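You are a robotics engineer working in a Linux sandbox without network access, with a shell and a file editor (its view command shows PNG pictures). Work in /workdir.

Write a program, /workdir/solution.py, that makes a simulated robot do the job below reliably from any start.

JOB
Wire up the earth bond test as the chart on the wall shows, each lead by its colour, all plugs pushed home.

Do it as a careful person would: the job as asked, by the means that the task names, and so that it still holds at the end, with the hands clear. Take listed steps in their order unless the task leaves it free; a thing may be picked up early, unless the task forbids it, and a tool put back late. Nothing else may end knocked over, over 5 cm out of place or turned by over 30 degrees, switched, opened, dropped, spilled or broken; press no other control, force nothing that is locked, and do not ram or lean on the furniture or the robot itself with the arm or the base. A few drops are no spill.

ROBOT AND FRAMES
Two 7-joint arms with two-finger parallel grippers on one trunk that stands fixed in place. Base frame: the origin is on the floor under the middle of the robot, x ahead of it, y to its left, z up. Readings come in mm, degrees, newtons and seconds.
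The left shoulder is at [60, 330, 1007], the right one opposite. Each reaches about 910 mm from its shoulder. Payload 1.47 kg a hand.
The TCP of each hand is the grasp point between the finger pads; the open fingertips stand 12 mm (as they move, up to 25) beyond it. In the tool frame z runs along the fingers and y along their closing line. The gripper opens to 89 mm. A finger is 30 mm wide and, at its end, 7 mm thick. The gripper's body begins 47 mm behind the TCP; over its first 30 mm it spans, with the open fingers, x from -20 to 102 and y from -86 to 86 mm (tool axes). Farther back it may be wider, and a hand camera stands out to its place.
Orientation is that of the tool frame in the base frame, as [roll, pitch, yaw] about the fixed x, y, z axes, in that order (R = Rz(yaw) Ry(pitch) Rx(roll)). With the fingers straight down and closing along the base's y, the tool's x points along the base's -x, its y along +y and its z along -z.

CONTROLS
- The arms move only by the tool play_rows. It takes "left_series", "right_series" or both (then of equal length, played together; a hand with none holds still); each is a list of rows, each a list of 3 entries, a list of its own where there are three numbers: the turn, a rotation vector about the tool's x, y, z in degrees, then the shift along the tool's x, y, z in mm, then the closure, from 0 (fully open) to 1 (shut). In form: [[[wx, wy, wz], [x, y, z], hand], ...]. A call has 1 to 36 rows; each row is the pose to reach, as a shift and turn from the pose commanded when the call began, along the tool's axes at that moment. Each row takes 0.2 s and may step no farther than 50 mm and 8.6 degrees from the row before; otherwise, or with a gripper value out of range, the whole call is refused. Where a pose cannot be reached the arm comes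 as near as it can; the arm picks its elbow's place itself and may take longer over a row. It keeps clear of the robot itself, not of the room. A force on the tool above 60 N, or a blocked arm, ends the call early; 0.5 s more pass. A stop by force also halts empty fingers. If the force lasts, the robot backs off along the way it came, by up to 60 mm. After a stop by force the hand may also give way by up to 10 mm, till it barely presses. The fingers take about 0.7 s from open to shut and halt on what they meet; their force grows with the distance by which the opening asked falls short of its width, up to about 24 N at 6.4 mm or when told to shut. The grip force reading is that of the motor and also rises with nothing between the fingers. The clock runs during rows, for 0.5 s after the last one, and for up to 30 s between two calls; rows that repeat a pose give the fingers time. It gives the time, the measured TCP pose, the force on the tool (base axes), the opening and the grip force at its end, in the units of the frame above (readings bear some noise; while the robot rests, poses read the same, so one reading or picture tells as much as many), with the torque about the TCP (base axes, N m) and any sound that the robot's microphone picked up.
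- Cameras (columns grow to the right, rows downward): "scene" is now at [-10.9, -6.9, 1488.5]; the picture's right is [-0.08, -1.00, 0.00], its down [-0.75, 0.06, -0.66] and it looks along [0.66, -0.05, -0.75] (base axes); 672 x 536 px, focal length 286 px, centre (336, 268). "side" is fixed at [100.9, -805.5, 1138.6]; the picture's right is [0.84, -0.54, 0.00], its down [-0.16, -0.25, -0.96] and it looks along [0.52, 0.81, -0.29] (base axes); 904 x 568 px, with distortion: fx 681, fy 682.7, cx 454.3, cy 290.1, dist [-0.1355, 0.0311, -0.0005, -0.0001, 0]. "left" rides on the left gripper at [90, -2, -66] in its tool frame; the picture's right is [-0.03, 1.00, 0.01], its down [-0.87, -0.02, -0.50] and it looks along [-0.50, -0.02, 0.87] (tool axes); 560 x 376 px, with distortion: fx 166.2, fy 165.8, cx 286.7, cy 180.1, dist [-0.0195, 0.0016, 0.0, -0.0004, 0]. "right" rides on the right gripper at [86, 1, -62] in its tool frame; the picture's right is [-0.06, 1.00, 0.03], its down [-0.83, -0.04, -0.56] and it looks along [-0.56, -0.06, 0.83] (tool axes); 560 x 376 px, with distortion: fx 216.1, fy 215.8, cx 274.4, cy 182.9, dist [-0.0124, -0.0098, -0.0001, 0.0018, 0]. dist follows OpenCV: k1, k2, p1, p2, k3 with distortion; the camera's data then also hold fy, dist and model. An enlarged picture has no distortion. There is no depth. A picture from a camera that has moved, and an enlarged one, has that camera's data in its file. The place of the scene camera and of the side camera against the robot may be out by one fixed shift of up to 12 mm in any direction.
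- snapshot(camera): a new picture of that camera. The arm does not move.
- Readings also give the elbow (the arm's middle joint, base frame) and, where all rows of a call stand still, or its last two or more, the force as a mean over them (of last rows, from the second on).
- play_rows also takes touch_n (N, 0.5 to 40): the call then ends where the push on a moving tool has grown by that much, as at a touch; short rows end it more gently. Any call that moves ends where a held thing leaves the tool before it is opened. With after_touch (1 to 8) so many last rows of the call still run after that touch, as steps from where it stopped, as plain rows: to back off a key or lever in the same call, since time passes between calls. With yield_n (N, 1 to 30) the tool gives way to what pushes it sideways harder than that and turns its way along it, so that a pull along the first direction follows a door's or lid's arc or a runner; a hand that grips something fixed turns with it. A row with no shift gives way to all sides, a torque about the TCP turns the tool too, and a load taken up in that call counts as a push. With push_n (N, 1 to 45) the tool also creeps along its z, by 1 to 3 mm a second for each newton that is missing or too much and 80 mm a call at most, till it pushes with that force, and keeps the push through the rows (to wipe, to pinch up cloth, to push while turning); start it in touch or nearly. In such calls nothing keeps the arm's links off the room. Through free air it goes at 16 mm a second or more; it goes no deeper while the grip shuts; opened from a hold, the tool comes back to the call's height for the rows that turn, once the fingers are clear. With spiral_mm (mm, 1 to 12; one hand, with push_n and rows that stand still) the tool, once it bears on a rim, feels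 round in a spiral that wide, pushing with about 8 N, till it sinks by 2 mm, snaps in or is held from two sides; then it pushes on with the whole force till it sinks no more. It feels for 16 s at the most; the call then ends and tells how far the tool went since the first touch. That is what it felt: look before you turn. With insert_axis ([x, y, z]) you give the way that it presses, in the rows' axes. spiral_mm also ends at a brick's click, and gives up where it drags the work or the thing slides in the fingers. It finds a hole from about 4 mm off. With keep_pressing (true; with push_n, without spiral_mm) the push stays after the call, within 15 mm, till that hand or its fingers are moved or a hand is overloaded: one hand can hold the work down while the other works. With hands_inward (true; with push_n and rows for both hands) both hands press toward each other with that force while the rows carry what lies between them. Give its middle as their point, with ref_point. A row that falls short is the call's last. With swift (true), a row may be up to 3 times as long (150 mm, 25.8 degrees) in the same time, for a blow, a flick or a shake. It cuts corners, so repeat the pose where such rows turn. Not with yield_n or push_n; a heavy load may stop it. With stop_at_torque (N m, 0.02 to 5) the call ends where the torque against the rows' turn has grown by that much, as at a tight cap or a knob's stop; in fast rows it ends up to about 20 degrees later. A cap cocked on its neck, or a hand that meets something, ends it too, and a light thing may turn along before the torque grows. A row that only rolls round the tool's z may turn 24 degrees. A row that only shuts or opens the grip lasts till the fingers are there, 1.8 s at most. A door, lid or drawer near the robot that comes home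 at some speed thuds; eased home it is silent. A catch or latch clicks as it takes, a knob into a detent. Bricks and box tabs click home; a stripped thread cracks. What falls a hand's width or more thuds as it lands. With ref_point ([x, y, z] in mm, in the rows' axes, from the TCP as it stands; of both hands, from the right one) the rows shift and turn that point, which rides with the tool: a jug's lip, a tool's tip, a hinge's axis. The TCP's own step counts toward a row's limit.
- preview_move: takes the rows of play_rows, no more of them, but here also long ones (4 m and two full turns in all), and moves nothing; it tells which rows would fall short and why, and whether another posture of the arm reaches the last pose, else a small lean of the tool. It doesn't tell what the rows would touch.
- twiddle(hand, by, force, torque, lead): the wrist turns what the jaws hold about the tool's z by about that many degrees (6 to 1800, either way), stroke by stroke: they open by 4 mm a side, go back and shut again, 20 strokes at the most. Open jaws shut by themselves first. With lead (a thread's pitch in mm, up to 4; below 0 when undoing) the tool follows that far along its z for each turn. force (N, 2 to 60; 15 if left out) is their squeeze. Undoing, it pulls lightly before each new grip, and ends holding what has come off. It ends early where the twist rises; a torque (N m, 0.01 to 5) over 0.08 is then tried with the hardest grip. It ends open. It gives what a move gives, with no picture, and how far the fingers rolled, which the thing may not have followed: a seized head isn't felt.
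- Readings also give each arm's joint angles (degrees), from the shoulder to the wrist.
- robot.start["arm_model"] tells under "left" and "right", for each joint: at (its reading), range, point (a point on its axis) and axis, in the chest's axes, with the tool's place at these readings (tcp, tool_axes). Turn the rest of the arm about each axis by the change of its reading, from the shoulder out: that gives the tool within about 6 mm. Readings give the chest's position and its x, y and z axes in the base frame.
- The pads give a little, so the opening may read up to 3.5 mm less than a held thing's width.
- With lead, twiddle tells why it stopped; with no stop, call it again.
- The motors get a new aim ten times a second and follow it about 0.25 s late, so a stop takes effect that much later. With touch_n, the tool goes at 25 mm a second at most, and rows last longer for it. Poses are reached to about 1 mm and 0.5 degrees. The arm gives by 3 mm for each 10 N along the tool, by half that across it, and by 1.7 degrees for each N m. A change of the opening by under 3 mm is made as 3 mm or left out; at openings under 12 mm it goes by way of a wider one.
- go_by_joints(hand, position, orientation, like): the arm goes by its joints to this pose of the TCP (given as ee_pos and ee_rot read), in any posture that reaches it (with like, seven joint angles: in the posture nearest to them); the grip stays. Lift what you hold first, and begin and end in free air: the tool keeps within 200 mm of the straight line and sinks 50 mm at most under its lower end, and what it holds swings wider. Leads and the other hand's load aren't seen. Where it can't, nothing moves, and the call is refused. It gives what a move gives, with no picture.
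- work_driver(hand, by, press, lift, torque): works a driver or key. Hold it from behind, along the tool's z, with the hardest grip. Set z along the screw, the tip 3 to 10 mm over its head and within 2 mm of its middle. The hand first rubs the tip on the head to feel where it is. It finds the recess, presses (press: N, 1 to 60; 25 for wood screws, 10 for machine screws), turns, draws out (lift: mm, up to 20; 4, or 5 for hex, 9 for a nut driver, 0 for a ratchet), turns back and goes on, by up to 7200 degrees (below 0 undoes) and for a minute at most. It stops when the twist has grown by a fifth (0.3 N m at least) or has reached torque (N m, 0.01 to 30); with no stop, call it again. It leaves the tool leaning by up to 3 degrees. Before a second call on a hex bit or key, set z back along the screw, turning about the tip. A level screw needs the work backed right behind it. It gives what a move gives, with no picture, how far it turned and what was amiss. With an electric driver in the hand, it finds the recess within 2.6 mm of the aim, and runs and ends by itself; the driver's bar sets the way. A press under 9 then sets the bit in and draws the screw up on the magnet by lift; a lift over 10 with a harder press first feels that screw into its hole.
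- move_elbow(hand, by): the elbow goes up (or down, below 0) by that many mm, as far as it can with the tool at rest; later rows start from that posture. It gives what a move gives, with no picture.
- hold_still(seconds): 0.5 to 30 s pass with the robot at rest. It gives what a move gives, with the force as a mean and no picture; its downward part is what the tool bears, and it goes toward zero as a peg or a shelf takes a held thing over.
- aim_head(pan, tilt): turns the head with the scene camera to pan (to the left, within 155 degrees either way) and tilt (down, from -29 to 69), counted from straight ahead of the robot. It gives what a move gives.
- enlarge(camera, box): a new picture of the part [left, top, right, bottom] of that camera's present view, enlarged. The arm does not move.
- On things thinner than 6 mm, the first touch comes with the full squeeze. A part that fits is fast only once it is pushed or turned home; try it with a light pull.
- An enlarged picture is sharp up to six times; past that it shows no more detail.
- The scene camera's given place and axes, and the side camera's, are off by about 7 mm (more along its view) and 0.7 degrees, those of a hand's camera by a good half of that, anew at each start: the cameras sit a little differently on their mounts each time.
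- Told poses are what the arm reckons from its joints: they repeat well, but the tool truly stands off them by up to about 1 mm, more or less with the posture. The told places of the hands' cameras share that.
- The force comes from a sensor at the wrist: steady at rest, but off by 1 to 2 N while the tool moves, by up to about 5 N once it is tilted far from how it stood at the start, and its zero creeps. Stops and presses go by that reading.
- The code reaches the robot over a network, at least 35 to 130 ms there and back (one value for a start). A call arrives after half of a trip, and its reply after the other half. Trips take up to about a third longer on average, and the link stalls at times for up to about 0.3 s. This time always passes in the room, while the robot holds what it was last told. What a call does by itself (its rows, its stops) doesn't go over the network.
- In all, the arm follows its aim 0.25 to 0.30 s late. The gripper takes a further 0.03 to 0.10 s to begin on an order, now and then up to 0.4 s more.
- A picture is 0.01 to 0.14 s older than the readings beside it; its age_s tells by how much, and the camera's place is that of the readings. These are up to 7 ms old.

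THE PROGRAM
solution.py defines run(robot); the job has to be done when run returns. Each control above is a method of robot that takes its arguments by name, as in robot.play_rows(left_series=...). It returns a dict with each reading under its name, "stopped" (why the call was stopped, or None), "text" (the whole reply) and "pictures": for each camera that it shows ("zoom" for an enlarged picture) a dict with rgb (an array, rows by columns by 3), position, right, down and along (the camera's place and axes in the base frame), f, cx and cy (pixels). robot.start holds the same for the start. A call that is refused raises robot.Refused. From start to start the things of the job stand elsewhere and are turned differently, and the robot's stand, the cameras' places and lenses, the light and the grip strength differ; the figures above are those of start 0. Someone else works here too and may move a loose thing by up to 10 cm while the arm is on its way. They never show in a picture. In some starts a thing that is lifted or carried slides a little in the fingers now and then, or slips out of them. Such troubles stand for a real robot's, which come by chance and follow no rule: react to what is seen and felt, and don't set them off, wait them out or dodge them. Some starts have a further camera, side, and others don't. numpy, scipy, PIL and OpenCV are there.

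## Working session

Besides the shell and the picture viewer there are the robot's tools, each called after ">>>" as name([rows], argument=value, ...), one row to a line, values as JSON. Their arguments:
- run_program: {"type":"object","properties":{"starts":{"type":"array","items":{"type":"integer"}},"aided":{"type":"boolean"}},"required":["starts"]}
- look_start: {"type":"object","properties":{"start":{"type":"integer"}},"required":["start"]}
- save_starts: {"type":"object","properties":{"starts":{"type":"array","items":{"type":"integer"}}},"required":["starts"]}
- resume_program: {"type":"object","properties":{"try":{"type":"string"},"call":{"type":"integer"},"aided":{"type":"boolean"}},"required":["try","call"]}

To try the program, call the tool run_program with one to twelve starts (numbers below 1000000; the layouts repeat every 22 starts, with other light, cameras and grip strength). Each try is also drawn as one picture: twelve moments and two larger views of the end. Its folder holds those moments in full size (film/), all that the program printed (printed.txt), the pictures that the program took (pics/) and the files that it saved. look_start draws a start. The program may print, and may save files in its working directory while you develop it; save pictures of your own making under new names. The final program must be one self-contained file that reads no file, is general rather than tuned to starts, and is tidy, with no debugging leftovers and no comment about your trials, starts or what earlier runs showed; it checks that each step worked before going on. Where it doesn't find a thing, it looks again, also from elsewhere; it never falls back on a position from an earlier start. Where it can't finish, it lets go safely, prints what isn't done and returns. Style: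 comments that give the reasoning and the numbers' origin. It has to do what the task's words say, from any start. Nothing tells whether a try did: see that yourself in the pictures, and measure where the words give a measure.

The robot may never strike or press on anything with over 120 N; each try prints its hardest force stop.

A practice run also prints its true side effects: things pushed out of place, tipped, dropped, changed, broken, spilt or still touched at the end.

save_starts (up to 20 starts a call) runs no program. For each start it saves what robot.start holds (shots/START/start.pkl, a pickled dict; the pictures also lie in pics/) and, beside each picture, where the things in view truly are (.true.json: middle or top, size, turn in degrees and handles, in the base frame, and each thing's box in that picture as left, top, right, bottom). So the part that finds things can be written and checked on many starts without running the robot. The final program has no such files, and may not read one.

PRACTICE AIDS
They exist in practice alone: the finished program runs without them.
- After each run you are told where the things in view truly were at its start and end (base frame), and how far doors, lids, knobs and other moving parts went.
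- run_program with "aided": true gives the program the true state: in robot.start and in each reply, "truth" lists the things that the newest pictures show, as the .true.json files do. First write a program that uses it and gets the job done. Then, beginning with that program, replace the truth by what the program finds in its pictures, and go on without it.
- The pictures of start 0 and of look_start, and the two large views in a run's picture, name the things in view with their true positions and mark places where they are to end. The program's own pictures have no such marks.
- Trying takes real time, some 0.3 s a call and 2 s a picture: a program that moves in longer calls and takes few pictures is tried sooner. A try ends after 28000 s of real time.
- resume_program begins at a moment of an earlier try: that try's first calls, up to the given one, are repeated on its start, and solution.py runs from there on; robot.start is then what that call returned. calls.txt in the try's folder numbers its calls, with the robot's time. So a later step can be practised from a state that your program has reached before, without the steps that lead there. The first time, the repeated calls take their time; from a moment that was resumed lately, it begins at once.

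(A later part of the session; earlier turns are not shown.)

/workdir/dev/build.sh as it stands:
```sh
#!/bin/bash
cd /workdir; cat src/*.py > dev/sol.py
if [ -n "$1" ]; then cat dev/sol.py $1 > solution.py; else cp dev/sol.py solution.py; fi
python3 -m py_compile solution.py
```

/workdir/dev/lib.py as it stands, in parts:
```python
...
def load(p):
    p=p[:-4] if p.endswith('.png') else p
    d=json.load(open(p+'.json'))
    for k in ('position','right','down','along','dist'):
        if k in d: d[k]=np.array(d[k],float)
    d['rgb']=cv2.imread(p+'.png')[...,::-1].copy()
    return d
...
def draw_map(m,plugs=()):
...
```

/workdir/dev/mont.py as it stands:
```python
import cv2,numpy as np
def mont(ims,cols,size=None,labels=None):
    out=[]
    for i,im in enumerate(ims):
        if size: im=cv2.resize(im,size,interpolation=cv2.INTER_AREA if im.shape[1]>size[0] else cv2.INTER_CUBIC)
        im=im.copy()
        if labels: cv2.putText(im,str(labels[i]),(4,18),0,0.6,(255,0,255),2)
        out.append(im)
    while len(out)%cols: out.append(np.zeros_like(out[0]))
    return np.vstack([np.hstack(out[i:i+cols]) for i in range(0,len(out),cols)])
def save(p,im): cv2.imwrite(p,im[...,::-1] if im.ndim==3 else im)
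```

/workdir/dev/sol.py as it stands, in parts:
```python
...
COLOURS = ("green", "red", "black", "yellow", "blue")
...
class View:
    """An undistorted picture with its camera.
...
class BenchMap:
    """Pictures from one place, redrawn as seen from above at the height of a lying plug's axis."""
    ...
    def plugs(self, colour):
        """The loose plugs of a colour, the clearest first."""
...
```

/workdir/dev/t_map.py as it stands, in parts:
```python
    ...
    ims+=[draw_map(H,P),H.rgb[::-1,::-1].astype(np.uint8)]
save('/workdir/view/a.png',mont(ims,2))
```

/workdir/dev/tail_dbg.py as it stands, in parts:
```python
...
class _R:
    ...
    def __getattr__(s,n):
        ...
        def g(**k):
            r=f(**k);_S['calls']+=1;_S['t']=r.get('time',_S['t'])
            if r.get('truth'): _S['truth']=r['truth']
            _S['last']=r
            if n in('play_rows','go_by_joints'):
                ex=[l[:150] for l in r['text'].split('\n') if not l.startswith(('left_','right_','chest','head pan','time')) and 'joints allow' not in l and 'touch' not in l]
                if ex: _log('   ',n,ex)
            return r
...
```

>>> run_program(starts=[0,3], aided=true)

```text
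start 0: the program ran to its end; ended at 799 s after 472 calls; force stops 0; side effects: none; picture: runs/009_start0/film.png
truly, at the start (base frame, mm): green lead middle [530.0, 266.0, 745.0]; green plug middle [632.0, 310.0, 749.0], turned -88.0 degrees; green plug middle [634.0, 247.0, 749.0], turned -73.0 degrees; red lead middle [477.0, 22.0, 747.0]; red plug middle [566.0, 113.0, 749.0], turned -55.0 degrees; red plug middle [564.0, 25.0, 749.0], turned -76.0 degrees; black lead middle [462.0, -78.0, 746.0]; black plug middle [522.0, -85.0, 749.0], turned -133.0 degrees; black plug middle [576.0, -158.0, 749.0], turned -114.0 degrees; yellow lead middle [469.0, -253.0, 745.0]; yellow plug middle [600.0, -282.0, 749.0], turned -116.0 degrees; yellow plug middle [522.0, -324.0, 749.0], turned -104.0 degrees; blue lead middle [547.0, -410.0, 745.0]; blue plug middle [683.0, -395.0, 749.0], turned -96.0 degrees; blue plug middle [615.0, -445.0, 749.0], turned -86.0 degrees
truly, at the end (base frame, mm): green lead middle [620.0, 35.0, 779.0]; green plug middle [681.0, 162.0, 786.0], turned -90.0 degrees; green plug middle [681.0, -2.0, 786.0], turned -90.0 degrees; red lead middle [584.0, 19.0, 760.0]; red plug middle [681.0, 123.0, 786.0], turned -90.0 degrees; red plug middle [680.0, -82.0, 786.0], turned -91.0 degrees; black lead middle [586.0, -16.0, 760.0]; black plug middle [681.0, 83.0, 786.0], turned -90.0 degrees; black plug middle [680.0, -122.0, 786.0], turned -91.0 degrees; yellow lead middle [582.0, -140.0, 760.0]; yellow plug middle [679.0, -42.0, 786.0], turned -90.0 degrees; yellow plug middle [680.0, -247.0, 786.0], turned -91.0 degrees; blue lead middle [597.0, -179.0, 777.0]; blue plug middle [680.0, -162.0, 786.0], turned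 -88.0 degrees; blue plug middle [679.0, -287.0, 786.0], turned -91.0 degrees; round brush middle [441.0, -676.0, 793.0], turned -44.0 degrees
seated 10 maps 19

start 3: the program ran to its end; ended at 682 s after 419 calls; force stops 0; side effects: none; picture: runs/009_start3/film.png
truly, at the start (base frame, mm): green lead middle [444.0, 284.0, 750.0]; green plug middle [551.0, 359.0, 754.0], turned -72.0 degrees; green plug middle [521.0, 264.0, 754.0], turned -41.0 degrees; red lead middle [498.0, 144.0, 756.0]; red plug middle [525.0, 87.0, 754.0], turned -171.0 degrees; red plug middle [591.0, 65.0, 755.0], turned -132.0 degrees; black lead middle [461.0, -75.0, 750.0]; black plug middle [551.0, -14.0, 754.0], turned -71.0 degrees; black plug middle [569.0, -67.0, 754.0], turned -71.0 degrees; yellow lead middle [378.0, -53.0, 751.0]; yellow plug middle [441.0, -65.0, 754.0], turned -148.0 degrees; yellow plug middle [482.0, -93.0, 754.0], turned -83.0 degrees; blue lead middle [510.0, -276.0, 750.0]; blue plug middle [568.0, -318.0, 754.0], turned -157.0 degrees; blue plug middle [576.0, -394.0, 754.0], turned -152.0 degrees
truly, at the end (base frame, mm): green lead middle [500.0, 149.0, 766.0]; green plug middle [594.0, 228.0, 791.0], turned -87.0 degrees; green plug middle [603.0, 63.0, 791.0], turned -87.0 degrees; red lead middle [524.0, 67.0, 772.0]; red plug middle [596.0, 188.0, 791.0], turned -87.0 degrees; red plug middle [608.0, -16.0, 791.0], turned -86.0 degrees; black lead middle [506.0, 44.0, 764.0]; black plug middle [599.0, 148.0, 791.0], turned -87.0 degrees; black plug middle [610.0, -56.0, 791.0], turned -87.0 degrees; yellow lead middle [518.0, -76.0, 765.0]; yellow plug middle [605.0, 23.0, 791.0], turned -86.0 degrees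; yellow plug middle [618.0, -181.0, 791.0], turned -87.0 degrees; blue lead middle [547.0, -156.0, 781.0]; blue plug middle [612.0, -96.0, 791.0], turned -86.0 degrees; blue plug middle [619.0, -221.0, 791.0], turned -88.0 degrees; round brush middle [398.0, -632.0, 797.0], turned -87.0 degrees
seated 10 maps 15
```

```bash
cd /workdir; cut -c1-250 runs/009_start0/log.txt
```

```text
[56 68s] == map 1 seats 
[56 68s] choose red [-131.  193.  -37.] 35 -> 1 | gre 0.49 0.47 red 0.60 0.55 bla 0.56 0.51 yel 0.55 0.54 blu 0.50 0.45
[59 76s]   seen lying True err [-0.2 -0.3  0.2] 0 tilt 90 20:0.0 25:0.0 12:0.0 4:0.1 60:0.0 70:0.0 80:0.0 90:0.0 100:0.0 110:0.0 120:0.0 130:0.0 140:0.0 150:0.0
[59 76s]   plan left PLUG back 20.5 lean 8 yaw 35 0
[63 84s]     play_rows ["stopped in row 7 (left hand): the force on the tool changed by as much as was asked; the commanded pose now lies on the row's line, as far along as th"]
[65 86s]   picked h -0.2 gap 12.0 inhand [-7.4 -0.5 22.9] tilt 90
[67 94s]   carried gap 12.0 inhand [-7.7 -1.  23.5] tilt 91 [ 0.3  0.2 -0.1]
[75 104s]     play_rows ['heard: snap']
[77 106s]   ins (0, 0) -19.3/-0 -7.1/5 -6.0/8 -4.8/12 -3.8/15 -0.9/15* -0.9/-3 -0.8/-0 true [-0.6 -0.4 -1. ]
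[82 112s] == map 2 seats 1:4.0/0.42
[82 112s] choose red [-102.   98.  -37.] 5 -> 5 | gre 0.49 0.48 red 0.59 bla 0.55 0.50 yel 0.55 0.53 blu 0.49 0.45
[85 120s]   seen lying True err [0.4 0.1 0.2] -0 tilt 90 20:0.0 25:0.0 12:0.0 4:0.0 60:0.0 70:0.0 80:0.0 90:0.0 100:0.0 110:0.0 120:1.2 130:1.2 140:0.7 150:0.0
[85 120s]   plan right PLUG back 20.5 lean 8 yaw 5 0
[89 128s]     play_rows ["stopped in row 7 (right hand): the force on the tool changed by as much as was asked; the commanded pose now lies on the row's line, as far along as t"]
[91 130s]   picked h 0.2 gap 12.0 inhand [-7.6 -0.4 23.2] tilt 90
[93 138s]   carried gap 12.0 inhand [-7.3 -0.6 22.7] tilt 90 [-0.1  0.5 -0.2]
[101 148s]     play_rows ['heard: snap']
[103 150s]   ins (0, 0) -18.9/0 -6.9/5 -5.6/8 -4.5/13 -3.5/15 -0.6/14* -0.4/1 -0.4/0 true [-1.   0.2  0.2]
[108 157s] == map 3 seats 1:2.0/0.42 5:1.5/0.48
[108 157s] choose black [-120.  -75.  -37.] -33 -> 6 | gre 0.49 0.48 bla 0.53 0.53 yel 0.56 0.54 blu 0.50 0.44
[111 163s]   seen lying True err [-0.   0.4  0.2] 0 tilt 90 20:0.0 25:0.0 12:0.0 4:0.0 60:0.0 70:0.0 80:0.0 90:0.0 100:0.0 110:0.0 120:0.0
[111 163s]   plan right PLUG back 20.5 lean 8 yaw -32 0
[115 171s]     play_rows ["stopped in row 7 (right hand): the force on the tool changed by as much as was asked; the commanded pose now lies on the row's line, as far along as t"]
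[117 173s]   picked h -0.1 gap 12.0 inhand [-8.7  0.1 23.4] tilt 90
[119 180s]   carried gap 12.0 inhand [-8.4 -0.5 23.1] tilt 90 [-0.2  0.4 -0.4]
[127 190s]     play_rows ['heard: snap']
[129 193s]   ins (0, 0) -19.0/0 -7.5/6 -6.7/10 -5.6/14 -3.0/15 -0.9/15* -1.0/1 -0.9/0 true [-0.9  0.1  0.3]
[134 198s] == map 4 seats 1:2.2/0.41 5:1.5/0.48 6:0.0/0.36
[134 198s] choose black [-91. -29. -37.] -49 -> 2 | gre 0.50 0.48 bla 0.51 yel 0.56 0.54 blu 0.50 0.45
[137 205s]   seen lying True err [-0.7 -0.7  0.2] 1 tilt 88 20:2.5 25:2.8 12:2.7 4:3.0 60:3.0 70:3.0 80:2.9 90:2.8 100:2.8 110:2.8 120:2.9 130:2.7 140:1.7 150:0.1
[137 205s]   plan right MOVE to [-189.  109.   51.] back 150 lean 8 yaw 20 37
[141 214s]     play_rows ["stopped in row 7 (right hand): the force on the tool changed by as much as was asked; the commanded pose now lies on the row's line, as far along as t"]
[143 216s]   picked h 0.1 gap 1.7 inhand [ -41.2 -119.3   28.1] tilt 88
[145 222s]   carried gap 1.7 inhand [  -3.4 -122.4   81.6] tilt 59 [ 0.4 -0.1 -0.6]
[152 232s] == map 5 seats 1:2.0/0.42 5:1.2/0.48 6:0.0/0.36
[152 232s] choose black [-97.   4. -37.] -33 -> 2 | gre 0.49 0.48 bla 0.27 yel 0.56 0.53 blu 0.50 0.44
[155 239s]   seen lying False err [-0.1  0.5  0.4] -1 tilt 90 20:3.0 25:3.0 12:3.0 4:3.0 90:2.8 100:2.8 110:2.8 120:2.7 130:2.0 140:0.0 150:0.0
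[155 239s]   plan right MOVE to [-201.   85.   51.] back 140 lean 8 yaw 11 50
[159 247s]     play_rows ["stopped in row 7 (right hand): the force on the tool changed by as much as was asked; the commanded pose now lies on the row's line, as far along as t"]
[161 249s]   picked h -0.1 gap 2.1 inhand [ -56.3 -102.1   30.1] tilt 90
[163 254s]   carried gap 2.1 inhand [   0.2 -109.1   77.5] tilt 50 [ 0.6 -0.4 -0.7]
[170 264s] == map 6 seats 1:1.8/0.42 5:1.5/0.48 6:0.2/0.36
[170 264s] choose black [-102.    2.  -37.] -31 -> 2 | gre 0.49 0.48 bla 0.33 yel 0.56 0.53 blu 0.50 0.44
[173 271s]   seen lying False err [-0.7 -0.7  1.1] 0 tilt 90 20:3.0 25:3.0 12:3.0 4:3.0 120:2.0 130:0.0 140:0.0 150:0.0
[173 271s]   plan right MOVE to [-199.   69.   51.] back 130 lean 8 yaw 1 41
[177 281s]     play_rows ["stopped in row 7 (right hand): the force on the tool changed by as much as was asked; the commanded pose now lies on the row's line, as far along as t"]
[179 283s]   picked h -0.1 gap 2.7 inhand [-73.1 -84.9  32.6] tilt 90
[181 288s]   carried gap 2.7 inhand [-17.2 -96.6  79.7] tilt 51 [ 0.3  0.4 -0.4]
[188 298s] == map 7 seats 1:2.0/0.42 5:1.5/0.48 6:0.2/0.36
[188 298s] choose black [-102.    0.  -37.] -30 -> 2 | gre 0.49 0.48 bla 0.33 yel 0.56 0.54 blu 0.50 0.44
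[191 305s]   seen lying False err [-0.4 -0.   0.2] -1 tilt 90 20:3.0 25:3.0 12:3.0 4:3.0 110:2.7 120:1.8 130:0.0 140:0.0 150:0.0
[191 305s]   plan right MOVE to [-198.   72.   51.] back 130 lean 8 yaw 2 39
[195 312s]     play_rows ["stopped in row 7 (right hand): the force on the tool changed by as much as was asked; the commanded pose now lies on the row's line, as far along as t"]
[197 314s]   picked h 0.1 gap 2.7 inhand [-73.3 -83.2  31.5] tilt 90
[199 319s]   carried gap 2.7 inhand [-17.9 -94.3  79.7] tilt 49 [ 0.5  0.1 -0.3]
[206 330s] == map 8 seats 1:2.0/0.42 5:1.2/0.48 6:0.0/0.36
[206 330s] choose black [-104.   -0.  -37.] -32 -> 2 | gre 0.50 0.48 bla 0.35 yel 0.56 0.54 blu 0.50 0.44
[209 336s]   seen lying False err [ 0.3 -0.4  0.9] -0 tilt 90 20:3.0 25:3.0 12:3.0 4:3.0 120:2.2 130:0.0 140:0.0 150:0.0
[209 336s]   plan right MOVE to [-197.   70.   51.] back 130 lean 8 yaw 0 41
[213 344s]     play_rows ["stopped in row 7 (right hand): the force on the tool changed by as much as was asked; the commanded pose now lies on the row's line, as far along as t"]
[215 346s]   picked h -0.2 gap 2.7 inhand [-71.3 -83.3  31.2] tilt 90
[217 351s]   carried gap 2.7 inhand [-14.1 -94.8  78.6] tilt 50 [ 0.2  0.3 -0.1]
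[224 362s] == map 9 seats 1:2.0/0.42 5:1.5/0.48 6:0.2/0.36
[224 362s] choose black [-104.   -1.  -37.] -33 -> 2 | gre 0.50 0.48 bla 0.37 yel 0.56 0.54 blu 0.50 0.44
[227 368s]   seen lying False err [-0.2 -0.7  2.5] 1 tilt 90 20:3.0 25:3.0 12:3.0 4:3.0 120:2.0 130:0.0 140:0.0 150:0.0
[227 368s]   plan right MOVE to [-199.   67.   51.] back 130 lean 8 yaw 0 43
[231 376s]     play_rows ["stopped in row 7 (right hand): the force on the tool changed by as much as was asked; the commanded pose now lies on the row's line, as far along as t"]
[233 378s]   picked h 0.0 gap 2.7 inhand [-73.1 -84.6  31.6] tilt 90
[235 383s]   carried gap 2.7 inhand [-10.3 -96.3  78.6] tilt 52 [0.5 0.4 0.1]
[242 393s] == map 10 seats 1:2.0/0.42 5:1.5/0.48 6:0.2/0.37
[242 393s] choose black [-107.   -4.  -37.] -42 -> 2 | gre 0.50 0.48 bla 0.46 yel 0.56 0.54 blu 0.50 0.44
[245 400s]   seen lying True err [-1.4 -0.4  0.2] -1 tilt 90 20:3.0 25:3.0 12:3.0 4:3.0 120:1.8 130:0.0 140:0.0 150:0.0
[245 400s]   plan right PLUG back 20.5 lean 8 yaw -45 0
[249 408s]     play_rows ["stopped in row 7 (right hand): the force on the tool changed by as much as was asked; the commanded pose now lies on the row's line, as far along as t"]
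[251 410s]   picked h 1.8 gap 12.4 inhand [-9.6 -0.6 24.1] tilt 86
[253 421s]   carried gap 12.4 inhand [-9.5 -0.1 24.6] tilt 86 [ 0.   0.3 -0.3]
[257 426s]     play_rows ["stopped in row 5 (right hand): the force on the tool changed by as much as was asked; the commanded pose now lies on the row's line, as far along as t"]
[260 430s]     play_rows ["stopped in row 9 (right hand): the force on the tool changed by as much as was asked; the commanded pose now lies on the row's line, as far along as t"]
[268 439s]     play_rows ['heard: snap']
[270 442s]   ins (0, 2.5) -18.3/-0 -16.2/1 -18.1/-0 -19.3/-0 -9.2/-5 -9.1/-1 -9.2/4 -8.6/9 -8.6/18 -8.6/23 -8.5/28 -8.4/34 -2.0/22* -2.2/-10 -2.2/0 true [-0.8  0.2  0.3]
[275 450s] == map 11 seats 1:2.0/0.40 5:1.5/0.47 6:0.0/0.36 2:1.2/0.30
[275 450s] choose green [-66. 392. -37.] 3 -> 0 | gre 0.49 0.47 yel 0.55 0.53 blu 0.50 0.45
[278 456s]   seen lying True err [-0.3 -0.7  0.2] 1 tilt 90 20:0.0 25:0.0 12:0.0 4:0.0 60:0.0 70:0.0 80:0.0 90:0.0 100:0.0 110:0.0 120:0.0 130:0.0 140:0.0 150:0.0
[278 456s]   plan left PLUG back 20.5 lean 8 yaw 1 0
[282 464s]     play_rows ["stopped in row 7 (left hand): the force on the tool changed by as much as was asked; the commanded pose now lies on the row's line, as far along as th"]
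[284 466s]   picked h -0.1 gap 12.0 inhand [-6.7 -0.6 22.9] tilt 90
[286 476s]   carried gap 12.0 inhand [-6.7 -0.4 23.7] tilt 90 [ 0.   0.  -0.3]
[294 486s]     play_rows ['heard: snap']
[296 488s]   ins (0, 0) -19.3/0 -7.7/4 -5.1/7 -4.1/10 -2.9/14 0.5/13* 0.5/-0 0.4/0 true [-0.8 -0.4 -0. ]
[301 494s] == map 12 seats 1:2.2/0.40 5:1.5/0.47 6:0.0/0.36 2:1.2/0.31 0:1.0/0.44
[301 494s] choose green [-64. 318. -37.] 51 -> 3 | gre 0.42 yel 0.55 0.54 blu 0.49 0.44
[304 499s]   seen lying True err [-1.1  0.   0.2] -0 tilt 90 20:0.0 25:0.0 12:0.0 4:0.0 60:1.7 70:1.8 80:1.4 90:0.0 100:0.0 110:0.0 120:0.0 130:0.0 140:0.4 150:1.1
[304 499s]   plan left PLUG back 20.5 lean 8 yaw 51 0
[308 508s]     play_rows ["stopped in row 7 (left hand): the force on the tool changed by as much as was asked; the commanded pose now lies on the row's line, as far along as th"]
[310 510s]   picked h 0.0 gap 12.0 inhand [-7.1 -0.1 22.9] tilt 90
[312 523s]   carried gap 12.0 inhand [-7.5 -0.3 23. ] tilt 90 [ 0.   0.2 -0.7]
[321 534s]     play_rows ['heard: snap']
[323 536s]   ins (0, 0) -19.2/0 -7.6/6 -5.7/7 -4.7/11 -3.7/16 -1.4/15 0.6/18* 0.7/-2 0.8/0 true [-0.  -0.4 -0. ]
[328 543s] == map 13 seats 1:2.0/0.41 5:1.5/0.48 6:0.0/0.36 2:1.0/0.31 0:1.2/0.44 3:0.8/0.48
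[328 543s] choose yellow [-172. -242.  -37.] -14 -> 8 | yel 0.55 0.53 blu 0.50 0.44
[331 547s]   seen lying True err [-0.9 -0.1  0.2] -0 tilt 90 20:0.0 25:0.0 12:0.0 4:0.0 60:0.0 70:0.0 80:0.0 90:0.0 100:0.0 110:0.0 120:0.0
[331 547s]   plan right PLUG back 20.5 lean 8 yaw -14 0
[335 555s]     play_rows ["stopped in row 7 (right hand): the force on the tool changed by as much as was asked; the commanded pose now lies on the row's line, as far along as t"]
[337 557s]   picked h 0.0 gap 12.0 inhand [-6.4 -0.4 23. ] tilt 90
[339 567s]   carried gap 12.0 inhand [-7.  -0.6 24.1] tilt 93 [-0.1  0.3  0.1]
[349 579s]     play_rows ['heard: snap']
[351 581s]   ins (0, 0) -18.8/0 -7.5/7 -6.0/10 -5.0/15 -4.2/20 -3.6/24 -1.5/24 0.1/26* 0.1/-1 0.3/0 true [-0.3  0.3 -0.7]
[356 587s] == map 14 seats 1:2.0/0.41 5:1.5/0.48 6:0.0/0.36 2:1.0/0.31 0:1.2/0.44 3:1.0/0.49 8:4.5/0.45
[356 587s] choose yellow [ -94. -195.  -37.] -40 -> 4 | yel 0.51 blu 0.50 0.44
[359 592s]   seen lying True err [-0.6 -0.7  0.2] -0 tilt 90 20:2.4 25:2.4 12:2.4 4:1.8 60:0.0 70:0.0 80:0.0 90:0.0 100:0.0 110:0.0 120:0.0 130:0.0 140:0.0 150:0.0
[359 592s]   plan right MOVE to [-148. -127.   51.] back 60 lean 8 yaw -55 -16
[363 601s]     play_rows ["stopped in row 7 (right hand): the force on the tool changed by as much as was asked; the commanded pose now lies on the row's line, as far along as t"]
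[365 603s]   picked h 0.0 gap 2.7 inhand [-47.8   6.1  29. ] tilt 90
[367 608s]   carried gap 2.7 inhand [-27.   13.6  59.2] tilt 37 [-0.2  0.1 -0.2]
[374 618s] == map 15 seats 1:2.0/0.41 5:1.5/0.48 6:0.0/0.36 2:1.0/0.30 0:1.2/0.44 3:1.0/0.49 8:5.2/0.45
[374 618s] choose yellow [ -98. -107.  -37.] 19 -> 4 | yel 0.52 blu 0.50 0.44
[377 624s]   seen lying True err [-0.3  0.1  0.2] -0 tilt 90 20:0.0 25:0.0 12:0.0 4:0.0 60:0.0 70:0.0 80:0.0 90:0.0 100:0.0 110:0.0 120:0.0
[377 624s]   plan right PLUG back 20.5 lean 8 yaw 19 0
[381 632s]     play_rows ["stopped in row 7 (right hand): the force on the tool changed by as much as was asked; the commanded pose now lies on the row's line, as far along as t"]
[383 634s]   picked h 0.0 gap 12.0 inhand [-8.2  0.2 23.2] tilt 90
[385 644s]   carried gap 12.0 inhand [-7.9 -0.3 24.1] tilt 90 [-0.1  0.2 -0.4]
[393 655s]     play_rows ['heard: snap']
[395 658s]   ins (0, 0) -19.9/-0 -7.7/5 -7.0/9 -6.1/12 -5.1/17 -2.4/15* -2.3/-2 -3.3/-0 true [-2.3  0.1  0.3]
[400 664s] == map 16 seats 1:2.0/0.41 5:1.5/0.45 6:0.0/0.36 2:1.0/0.31 0:1.2/0.44 3:1.0/0.48 8:4.5/0.44 4:4.5/0.44
[400 664s] choose blue [ -79. -363.  -37.] 4 -> 9 | blu 0.50 0.44
[403 673s]   seen lying True err [0.1 0.  0.2] -0 tilt 90 20:0.0 25:0.0 12:0.0 4:0.0 60:0.0 70:0.0 80:0.0 90:0.0 100:0.0 110:0.0 120:0.0
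[403 673s]   plan right PLUG back 20.5 lean 8 yaw 4 0
[407 686s]     play_rows ["stopped in row 7 (right hand): the force on the tool changed by as much as was asked; the commanded pose now lies on the row's line, as far along as t"]
[409 688s]   picked h 0.1 gap 12.0 inhand [-7.7 -0.4 23.4] tilt 90
[411 699s]   carried gap 12.0 inhand [-7.4 -0.5 23.8] tilt 91 [-0.3  0.  -0.3]
[420 710s]     play_rows ['heard: snap']
[422 712s]   ins (0, 0) -19.8/0 -7.7/6 -6.5/10 -5.5/15 -4.9/18 -2.2/17 -0.6/22* -0.7/-2 -1.6/-0 true [-1.1  0.2  0.3]
[427 717s] == map 17 seats 1:2.2/0.41 5:1.5/0.46 6:0.0/0.36 2:1.0/0.31 0:1.5/0.44 3:1.0/0.48 8:5.2/0.45 4:4.5/0.44 9:1.2/0.40
[427 717s] choose blue [ -17. -298.  -37.] -51 -> 7 | blu 0.53
[430 723s]   seen lying True err [-0.4 -0.3  0.2] 0 tilt 90 20:2.8 25:2.8 12:2.8 4:2.7 60:0.0 70:0.0 80:0.0 90:0.2 100:2.8 110:2.9 120:2.9 130:2.4 140:0.4 150:2.1
[430 723s]   plan right MOVE to [-200. -277.   51.] back 140 lean 8 yaw -53 -2
[434 733s]     play_rows ["stopped in row 7 (right hand): the force on the tool changed by as much as was asked; the commanded pose now lies on the row's line, as far along as t"]
[436 735s]   picked h 0.2 gap 1.7 inhand [-50.3  28.4  -8.1] tilt 90
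[438 745s]   carried gap 1.7 inhand [-91.4  23.5 101.6] tilt 89 [ 0.   0.4 -0.2]
[439 749s]     play_rows ["stopped in row 2 (right hand): the force on the tool changed by as much as was asked; the commanded pose now lies on the row's line, as far along as t"]
[445 754s] == map 18 seats 1:2.2/0.41 5:1.5/0.46 6:0.0/0.36 2:1.0/0.31 0:1.5/0.44 3:1.0/0.47 8:5.2/0.45 4:1.2/0.44 9:1.2/0.40
[445 754s] choose blue [ -74. -254.  -37.] -4 -> 7 | blu 0.49
[448 759s]   seen lying True err [-0.5 -0.5  0.2] 21 tilt 90 20:0.0 25:0.0 12:0.0 4:0.0 60:2.1 70:2.0 80:0.2 90:0.7 100:2.5 110:3.0
[448 759s]   plan right PLUG back 20.5 lean 8 yaw -4 0
[452 767s]     play_rows ["stopped in row 7 (right hand): the force on the tool changed by as much as was asked; the commanded pose now lies on the row's line, as far along as t"]
[454 769s]   picked h 0.3 gap 12.4 inhand [-6.6 -0.7 23.2] tilt 90
[456 780s]   carried gap 12.4 inhand [-7.1 -0.6 22.6] tilt 90 [-0.3  0.2 -0.1]
[465 791s]     play_rows ['heard: snap']
[467 793s]   ins (0, 0) -19.0/-0 -7.0/6 -5.7/10 -5.0/14 -3.9/19 -2.3/18 -0.0/20* 0.1/-1 0.0/-0 true [-0.7  0.2  0.3]
[472 799s] == map 19 seats 1:2.0/0.41 5:1.5/0.46 6:0.0/0.32 2:1.0/0.31 0:1.2/0.44 3:1.0/0.48 8:5.2/0.45 4:1.5/0.44 9:0.0/0.39 7:0.8/0.49
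```

View /workdir/runs/009_start0/film.png

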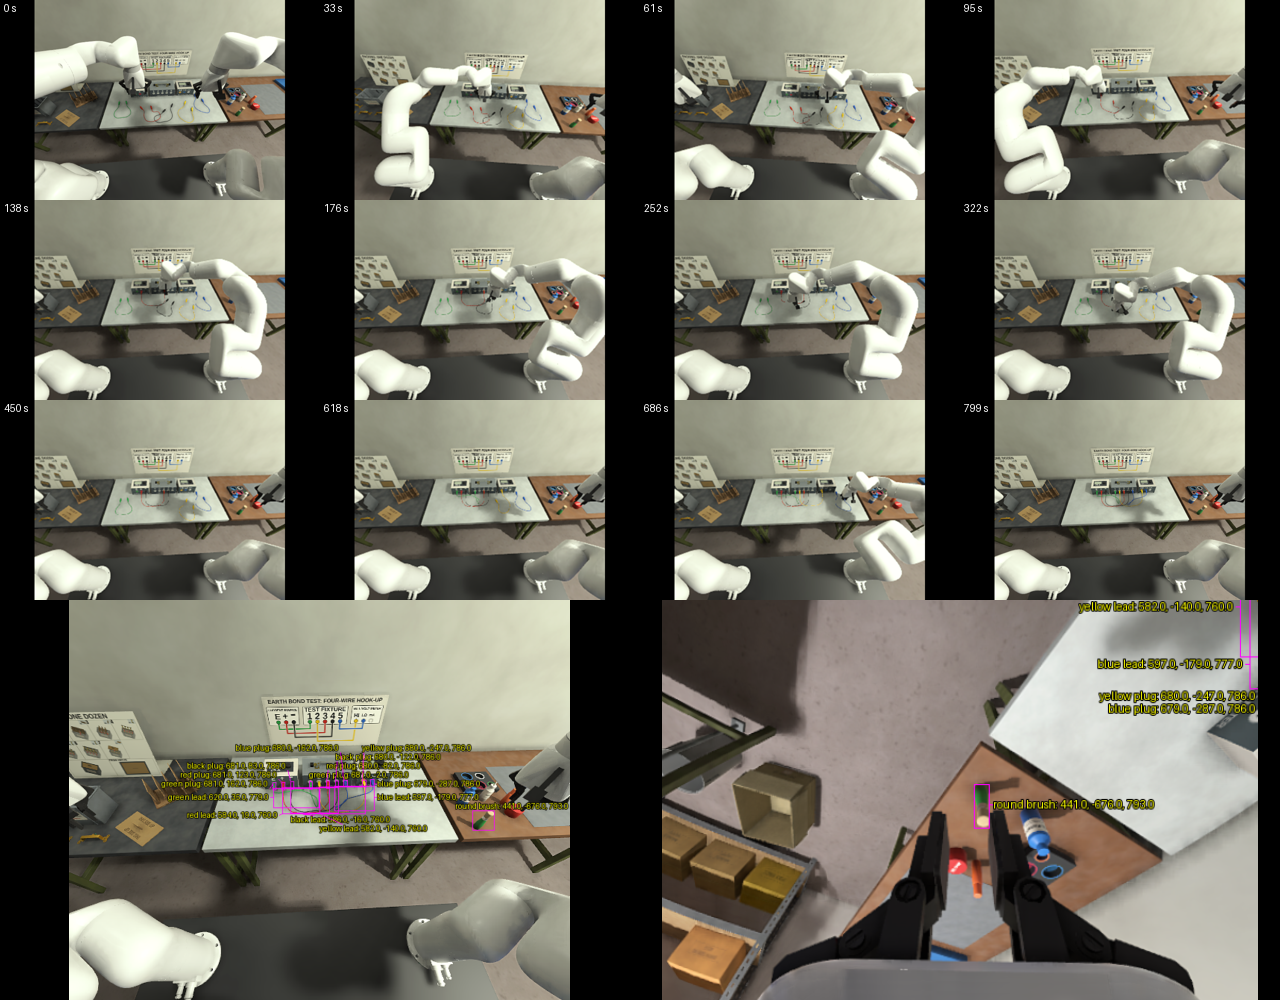

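```bash
cd /workdir && cat >> dev/lib.py <<'E'
def load_map(f):
    import sol
    vs,a,seated,truth=pickle.load(open(f,'rb'))
    for v in vs: v['rgb']=cv2.imdecode(v['rgb'],1)
    m=sol.BenchMap([sol.View(v) for v in vs],*a);m.views=vs;m.row=a[0];m.truth=truth;m.seated_d=seated
    return m
E
cat > dev/maps.py <<'E'
# usage: maps.py cols WxH run:name[:y0:y1] ...   f -> rectified head map, n -> hand picture, d -> drawn head map
from lib import *
from sol import *
cols=int(sys.argv[1]);w,h=map(int,sys.argv[2].split('x'));ims=[]
for a in sys.argv[3:]:
    r,n,*y=a.split(':');m=load_map(f'/workdir/runs/{r.replace("_","_start")}/m{int(n[:-1]):02d}{n[-1].replace("d","f")}.pkl')
    if n[-1] in 'ns': im=m.views[0]['rgb'][::-1,::-1] if n[-1]=='n' else m.views[0]['rgb']
    else:
        im=m.rgb[::-1,::-1].astype(np.uint8) if n[-1]=='f' else draw_map(m,[p for c in COLOURS for p in m.plugs(c)])
        if y: c=int(np.clip(500-int(y[0]),260,740));im=im[100:,c-260:c+260]
    s=min(w/im.shape[1],h/im.shape[0]);im=cv2.resize(im,None,fx=s,fy=s,interpolation=cv2.INTER_AREA if s<1 else cv2.INTER_CUBIC)
    c=np.zeros((h,w,3),np.uint8);c[:im.shape[0],:im.shape[1]]=im[:h,:w];ims.append(c)
save('/workdir/view/a.png',mont(ims,cols,None,sys.argv[3:]))
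E
sed -i "s/and 'touch' not in l\]/and 'as much as was asked' not in l and l!='heard: snap']/" dev/tail_dbg.py
cd dev && python3 maps.py 4 480x350 009_0:3f:0 009_0:4f:0 009_0:4n 009_0:5n 009_0:14f:-200 009_0:14n 009_0:17f:-250 009_0:17n 009_0:18f:-200 009_0:18n 009_0:19f:100 009_0:19f:-100; grep -v -e play_rows -e '== map' -e carried ../runs/009_start3/log.txt | cut -c1-170
```

```text
[58 70s] choose black [-57. -49. -37.] 20 -> 6 | gre 0.54 0.49 red 0.57 0.55 bla 0.61 0.60 yel 0.57 0.54 blu 0.59 0.57
[61 78s]   seen lying True err [ 0.7 -1.3 -0.1] -0 tilt 90 20:0.3 25:0.3 12:0.7 4:0.6 60:0.1 70:1.9 80:1.8 90:1.8 100:0.0 110:0.0 120:0.0 130:0.0 140:0.0 150:0.0
[61 78s]   plan right PLUG back 25 lean 8 yaw 19 3
[67 88s]   picked h -0.2 gap 12.0 inhand [-12.7   0.4  24.1] tilt 90
[79 105s]   ins (0, 0) -18.4/-0 -7.1/6 -6.0/10 -5.5/13 -3.3/15 -0.7/16* -0.7/3 -0.2/0 true [-0.1  0.4 -0.8]
[84 111s] choose black [-72.   5. -37.] 20 -> 2 | gre 0.54 0.49 red 0.57 0.54 bla 0.61 yel 0.56 0.54 blu 0.59 0.57
[87 119s]   seen lying True err [ 1.7 -0.5 -0.1] -1 tilt 90 20:0.0 25:0.0 12:0.0 4:0.0 60:0.0 70:0.0 80:0.0 90:0.0 100:0.0 110:0.0 120:0.0 130:0.0 140:2.5
[87 119s]   plan left PLUG back 20.5 lean 8 yaw 20 3
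[93 129s]   picked h -0.5 gap 12.0 inhand [-9.8  0.3 23.2] tilt 90
[106 153s]   ins (0, 0) -19.5/0 -6.7/7 -6.2/9 -5.3/13 -4.6/16 -1.7/16 -0.3/18* -0.2/1 -1.1/1 true [ 1.2 -0.   0.2]
[111 159s] choose yellow [-125.   35.  -37.] -37 -> 4 | gre 0.54 0.49 red 0.58 0.52 yel 0.55 0.52 blu 0.59 0.58
[114 166s]   seen lying True err [ 1.2  0.3 -0.1] 0 tilt 90 20:1.1 25:1.1 12:0.0 4:0.0 60:1.4 70:1.1 80:0.1 90:0.0 100:0.0 110:0.0 120:0.0 130:0.0 140:0.0 150:0.0
[114 166s]   plan right MOVE to [-88.  48.  51.] back 12 lean 8 yaw -35 -27
[120 176s]   picked h 0.0 gap 12.0 inhand [-0.2  0.4 22.1] tilt 90
[129 192s] choose yellow [-88.  47. -37.] -29 -> 4 | gre 0.55 0.49 red 0.57 0.50 yel 0.55 0.53 blu 0.59 0.58
[132 199s]   seen lying True err [ 1.1 -0.  -0.1] 0 tilt 88 20:0.0 25:0.0 12:0.0 4:0.0 60:1.0 70:2.0 80:2.0 90:1.7 100:0.9 110:0.3 120:0.3 130:0.0 140:0.0 150:0.0
[132 199s]   plan right PLUG back 20.5 lean 8 yaw -26 3
[138 209s]   picked h 0.0 gap 12.0 inhand [-9.   0.3 23.4] tilt 88
[153 231s]   ins (0, 0) -18.5/-0 -8.0/-4 -7.9/-0 -7.7/6 -6.5/10 -6.0/12 -5.2/17 -2.9/17 -2.2/19* -2.0/-6 -1.9/0 true [-0.7 -0.4 -0.6]
[158 237s] choose yellow [-121.  -16.  -37.] -21 -> 8 | gre 0.54 0.49 red 0.56 0.52 yel 0.54 blu 0.59 0.57
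[161 243s]   seen lying True err [ 0.4 -0.1 -0.1] 2 tilt 90 20:1.7 25:1.6 12:1.8 4:2.1 60:0.8 70:0.0 80:0.0 90:0.0 100:0.0 110:0.0 120:0.0 130:0.0 140:0.0 150:0.0
[161 243s]   plan right MOVE to [-177.  -89.   51.] back 70 lean 8 yaw 8 33
[167 253s]   picked h -0.3 gap 2.0 inhand [-53.8 -23.3  29.7] tilt 90
[176 270s] choose yellow [-109. -102.  -37.] -37 -> 8 | gre 0.53 0.49 red 0.56 0.52 yel 0.56 blu 0.59 0.57
[179 276s]   seen lying True err [ 1.4  0.6 -0.1] -0 tilt 90 20:0.0 25:0.0 12:0.0 4:0.0 60:0.0 70:0.0 80:0.0 90:0.0 100:0.0 110:0.0 120:0.0 130:0.0 140:0.0 150:0.0
[179 276s]   plan right PLUG back 20.5 lean 8 yaw -37 3
[185 287s]   picked h -0.3 gap 12.0 inhand [-8.7  0.1 23.7] tilt 90
[197 307s]   ins (0, 0) -18.8/0 -7.5/6 -6.2/10 -5.5/14 -3.3/14 -1.1/14* -1.1/-0 -0.9/0 true [ 1.1 -0.2 -0.8]
[202 312s] choose red [-25.  84. -37.] -45 -> 1 | gre 0.54 0.48 red 0.56 0.52 blu 0.58 0.57
[205 318s]   seen lying True err [-0.3  0.8  0.9] 1 tilt 84 20:2.9 25:2.7 12:3.0 4:3.0 60:0.2 70:2.9 80:3.0 90:3.0 100:3.0 110:0.9 120:2.1 130:2.1 140:2.3 150:1.8
[205 318s]   plan left MOVE to [-139.   62.   51.] back 60 lean 8 yaw -10 35
[211 329s]   picked h -0.4 gap 2.4 inhand [23.8 -8.1 18.9] tilt 90
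[220 347s] choose red [-52.  88. -37.] -67 -> 1 | gre 0.54 0.48 red 0.58 0.42 blu 0.59 0.58
[223 355s]   seen lying True err [ 0.7  0.5 -0.1] -1 tilt 90 20:0.4 25:0.0 12:2.3 4:3.0 60:0.0 70:0.2 80:2.7 90:2.9 100:2.9 110:2.0 120:0.0 130:0.0 140:0.0 150:0.0
[223 355s]   plan right PLUG back 25 lean 22 yaw -66 3
[229 366s]   picked h -0.4 gap 12.0 inhand [-12.6   0.9  30.7] tilt 90
[251 398s]   ins (0, 2.5) -18.1/-0 -14.3/0 -18.4/-0 -19.1/-0 -8.2/5 -7.5/8 -6.6/12 -6.3/14 -6.3/19 -5.7/21 -4.2/23 -2.6/25 -1.0/27 1.8/26 2.4/29 7.6/25* 7.6/-3 7.7/-0 tru
[256 406s] choose red [-58.  64. -37.] -37 -> 5 | gre 0.54 0.48 red 0.49 blu 0.59 0.57
[259 413s]   seen lying True err [1.  0.1 1.9] 2 tilt 80 20:0.0 25:0.0 12:1.7 4:3.0 60:0.0 70:0.0 80:0.0 90:1.1 100:1.5 110:1.7 120:1.1 130:1.5 140:1.6 150:1.8
[259 413s]   plan right PLUG back 20.5 lean 8 yaw -32 3
[265 423s]   picked h -0.2 gap 12.0 inhand [-9.5 -0.1 21.5] tilt 80
[286 452s]   ins (0, 2.5) -18.4/0 -14.6/0 -18.7/-0 -19.1/-0 -10.0/1 -10.0/6 -10.0/10 -10.0/17 -10.0/22 -9.9/26 -8.8/29 -3.3/20 -3.3/26 0.2/22 2.5/23* 2.5/-5 2.6/0 true [ 
[291 458s] choose green [-50. 377. -37.] 19 -> 0 | gre 0.54 0.49 blu 0.58 0.57
[294 463s]   seen lying True err [ 0.5  0.5 -0.1] -0 tilt 90 20:0.0 25:0.0 12:0.0 4:0.0 60:0.0 70:0.0 80:0.0 90:0.0 100:0.0 110:0.0 120:0.0 130:0.0 140:0.0 150:0.0
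[294 463s]   plan left PLUG back 20.5 lean 8 yaw 18 3
[300 473s]   picked h -0.3 gap 12.0 inhand [-8.8  0.9 23.2] tilt 90
[312 494s]   ins (0, 0) -18.7/0 -7.0/6 -5.9/8 -5.2/12 -3.3/14 -0.9/15* -0.9/1 -0.8/0 true [0.7 0.2 0.3]
[317 499s] choose green [-85. 283. -37.] 47 -> 3 | gre 0.46 blu 0.59 0.58
[320 504s]   seen lying True err [ 0.3  0.4 -0.1] 0 tilt 90 20:2.2 25:2.2 12:2.2 4:1.8 60:0.0 70:0.0 80:0.0 90:0.0 100:0.0 110:0.0 120:0.0 130:0.0 140:0.0 150:0.0
[320 504s]   plan left MOVE to [-127.  348.   51.] back 60 lean 8 yaw 63 19
[326 515s]   picked h -0.5 gap 2.8 inhand [-46.4  -1.9  28.7] tilt 90
[335 532s] choose green [-77. 340. -37.] 1 -> 3 | gre 0.41 blu 0.59 0.58
[338 536s]   seen lying True err [0.4 0.7 0.9] -0 tilt 85 20:0.0 25:0.0 12:1.1 4:1.9 60:0.0 70:0.0 80:0.0 90:0.0 100:0.0 110:0.0 120:0.0 130:0.0 140:0.0 150:0.0
[338 536s]   plan left PLUG back 25 lean 8 yaw 3 3
[344 546s]   picked h -0.2 gap 12.0 inhand [-11.7   0.9  22.7] tilt 85
[362 581s]   ins (0, 2.5) -19.4/-0 -11.4/0 -18.6/0 -18.9/0 -7.7/6 -5.9/8 -5.3/12 -5.2/17 -5.2/21 -5.0/24 -1.7/21 1.7/21* 1.8/-1 1.9/0 true [ 0.4 -0.1  0.2]
[367 587s] choose blue [ -67. -374.  -37.] -62 -> 9 | blu 0.59 0.57
[370 595s]   seen lying True err [ 1.6 -1.  -0.1] -0 tilt 90 20:0.0 25:0.0 12:0.0 4:0.0 60:0.0 70:0.0 80:0.0 90:0.0 100:0.0 110:0.0 120:0.0 130:0.0 140:0.0 150:0.0
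[370 595s]   plan right PLUG back 20.5 lean 8 yaw -62 3
[376 609s]   picked h -0.2 gap 12.0 inhand [-9.1  0.1 23.6] tilt 90
[388 632s]   ins (0, 0) -19.6/0 -7.7/6 -6.4/10 -5.7/12 -3.9/15 -1.5/15* -1.5/-2 -2.5/-0 true [-0.2 -0.3 -0.9]
[393 637s] choose blue [ -71. -297.  -37.] -66 -> 7 | blu 0.59
[396 642s]   seen lying True err [ 0.5  0.4 -0.1] -0 tilt 90 20:0.0 25:0.0 12:0.0 4:0.0 60:1.1 70:1.8 80:2.4 90:2.3 100:1.8 110:0.3 120:0.0 130:0.0 140:2.1 150:3.0
[396 642s]   plan right PLUG back 20.5 lean 8 yaw -66 3
[402 652s]   picked h 0.0 gap 12.0 inhand [-7.8 -0.  23.2] tilt 90
[414 676s]   ins (0, 0) -18.7/-0 -6.6/5 -6.1/8 -4.8/13 -3.1/14 -1.0/15* -1.0/-0 -1.1/-1 true [-0.4  0.2 -0.7]
```

View /workdir/view/a.png

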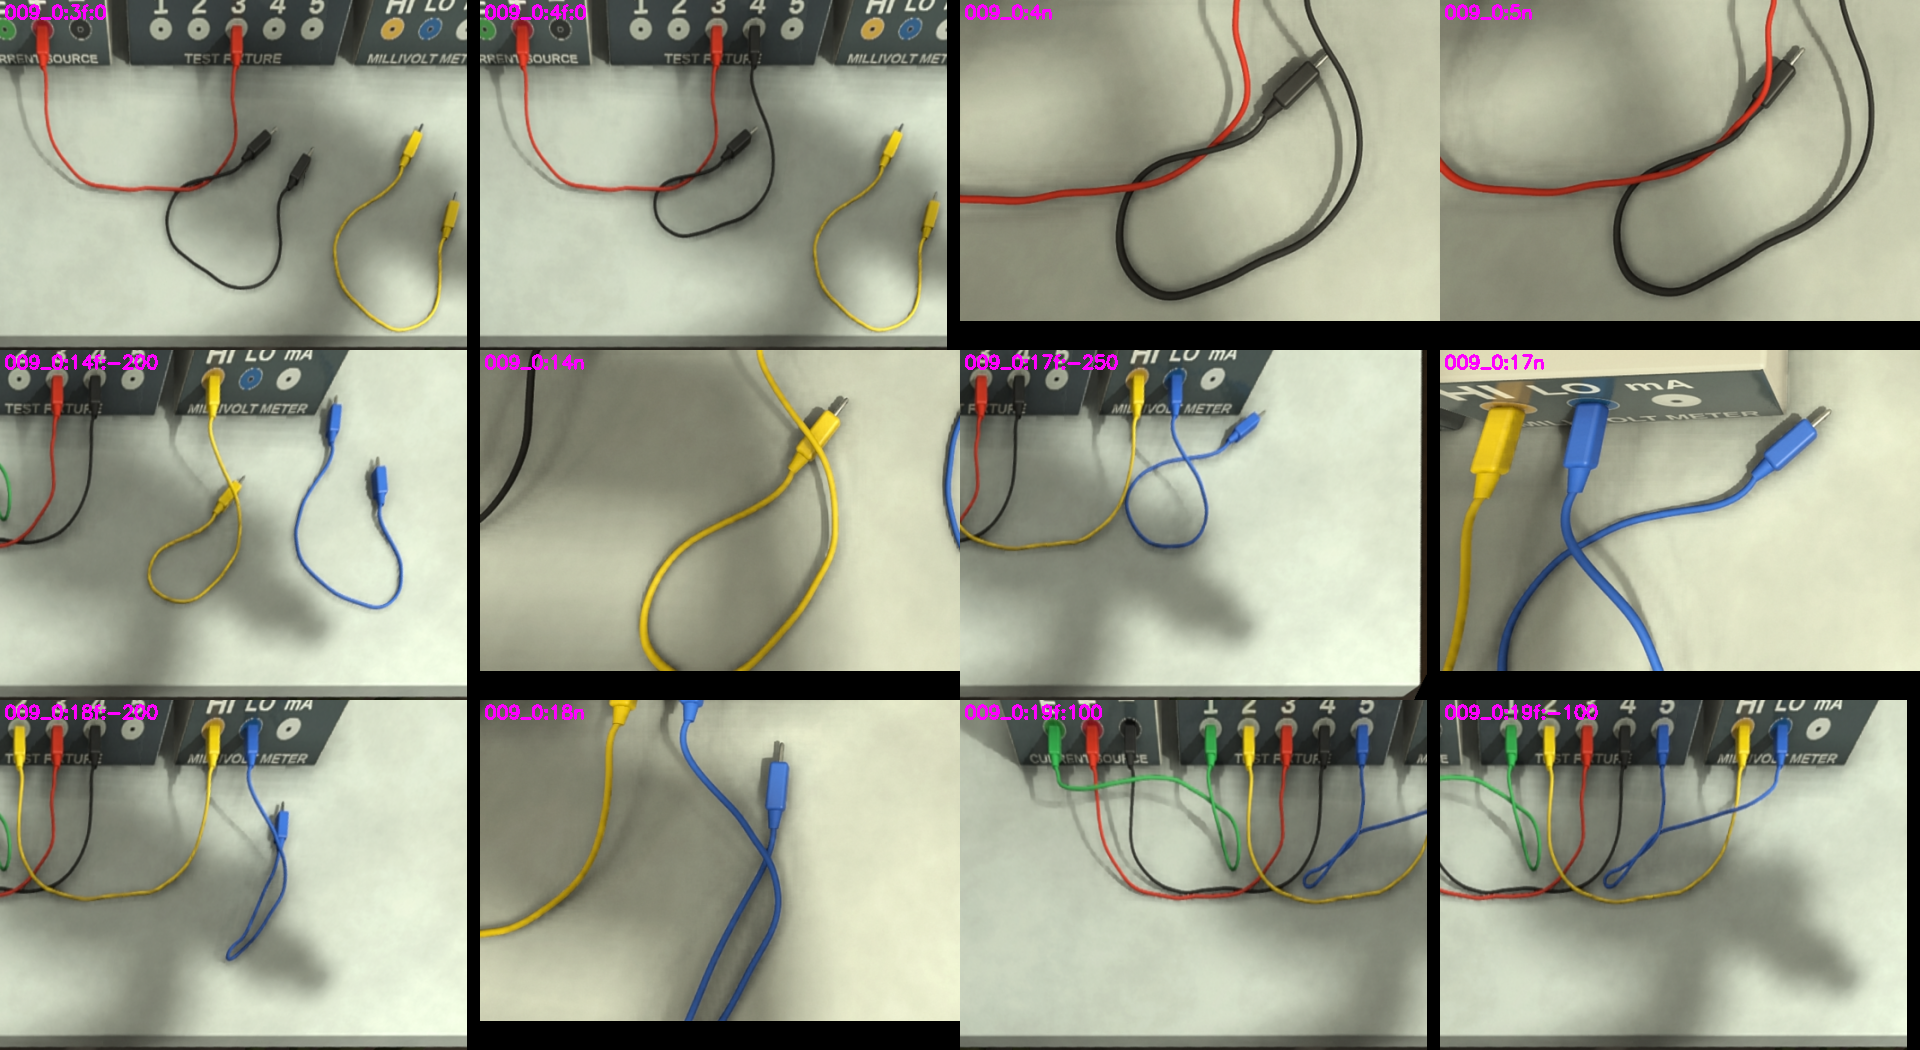

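```bash
cd /workdir && sed -n '388,396p' runs/009_start0/calls.txt | cut -c1-150; cat > dev/tail_x.py <<'E'
def run(robot):
    np.set_printoptions(precision=1,suppress=True,linewidth=220)
    def rd(r): return np.array(r['right_ee_pos']),np.array(r['right_force'])
    R=Rotation.from_euler('xyz',robot.start['right_ee_rot'],degrees=True).as_matrix()
    def step(d,c=1.0,n=1):
        r=robot.play_rows(right_series=[[[0,0,0],(R.T@[d*(i+1)/n,0,0]).tolist(),c] for i in range(n)]);p,f=rd(r)
        t=min((t for t in r['truth'] if t['name']=='yellow plug'),key=lambda t:abs(t['centre'][1]+42))
        return f"{p[0]-669.5:.1f}/{-f[0]:.1f}/{t['centre'][0]:.0f}"+('*' if 'heard' in r['text'] else '')
    robot.snapshot(camera='right')
    print('in ',*[step(1.5) for _ in range(6)])
    print('out',*[step(-1) for _ in range(34)])
    print('in ',*[step(1) for _ in range(36)])
    print([t for t in robot.snapshot(camera='scene')['truth'] if 'yellow' in t['name']])
E
dev/build.sh dev/tail_x.py
```

```text
388 648.8 s play_rows
389 651.2 s play_rows
390 652.2 s play_rows
391 653.2 s play_rows
392 654.2 s play_rows
393 655.1 s play_rows
394 656.3 s play_rows
395 657.5 s play_rows
396 658.9 s play_rows
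```

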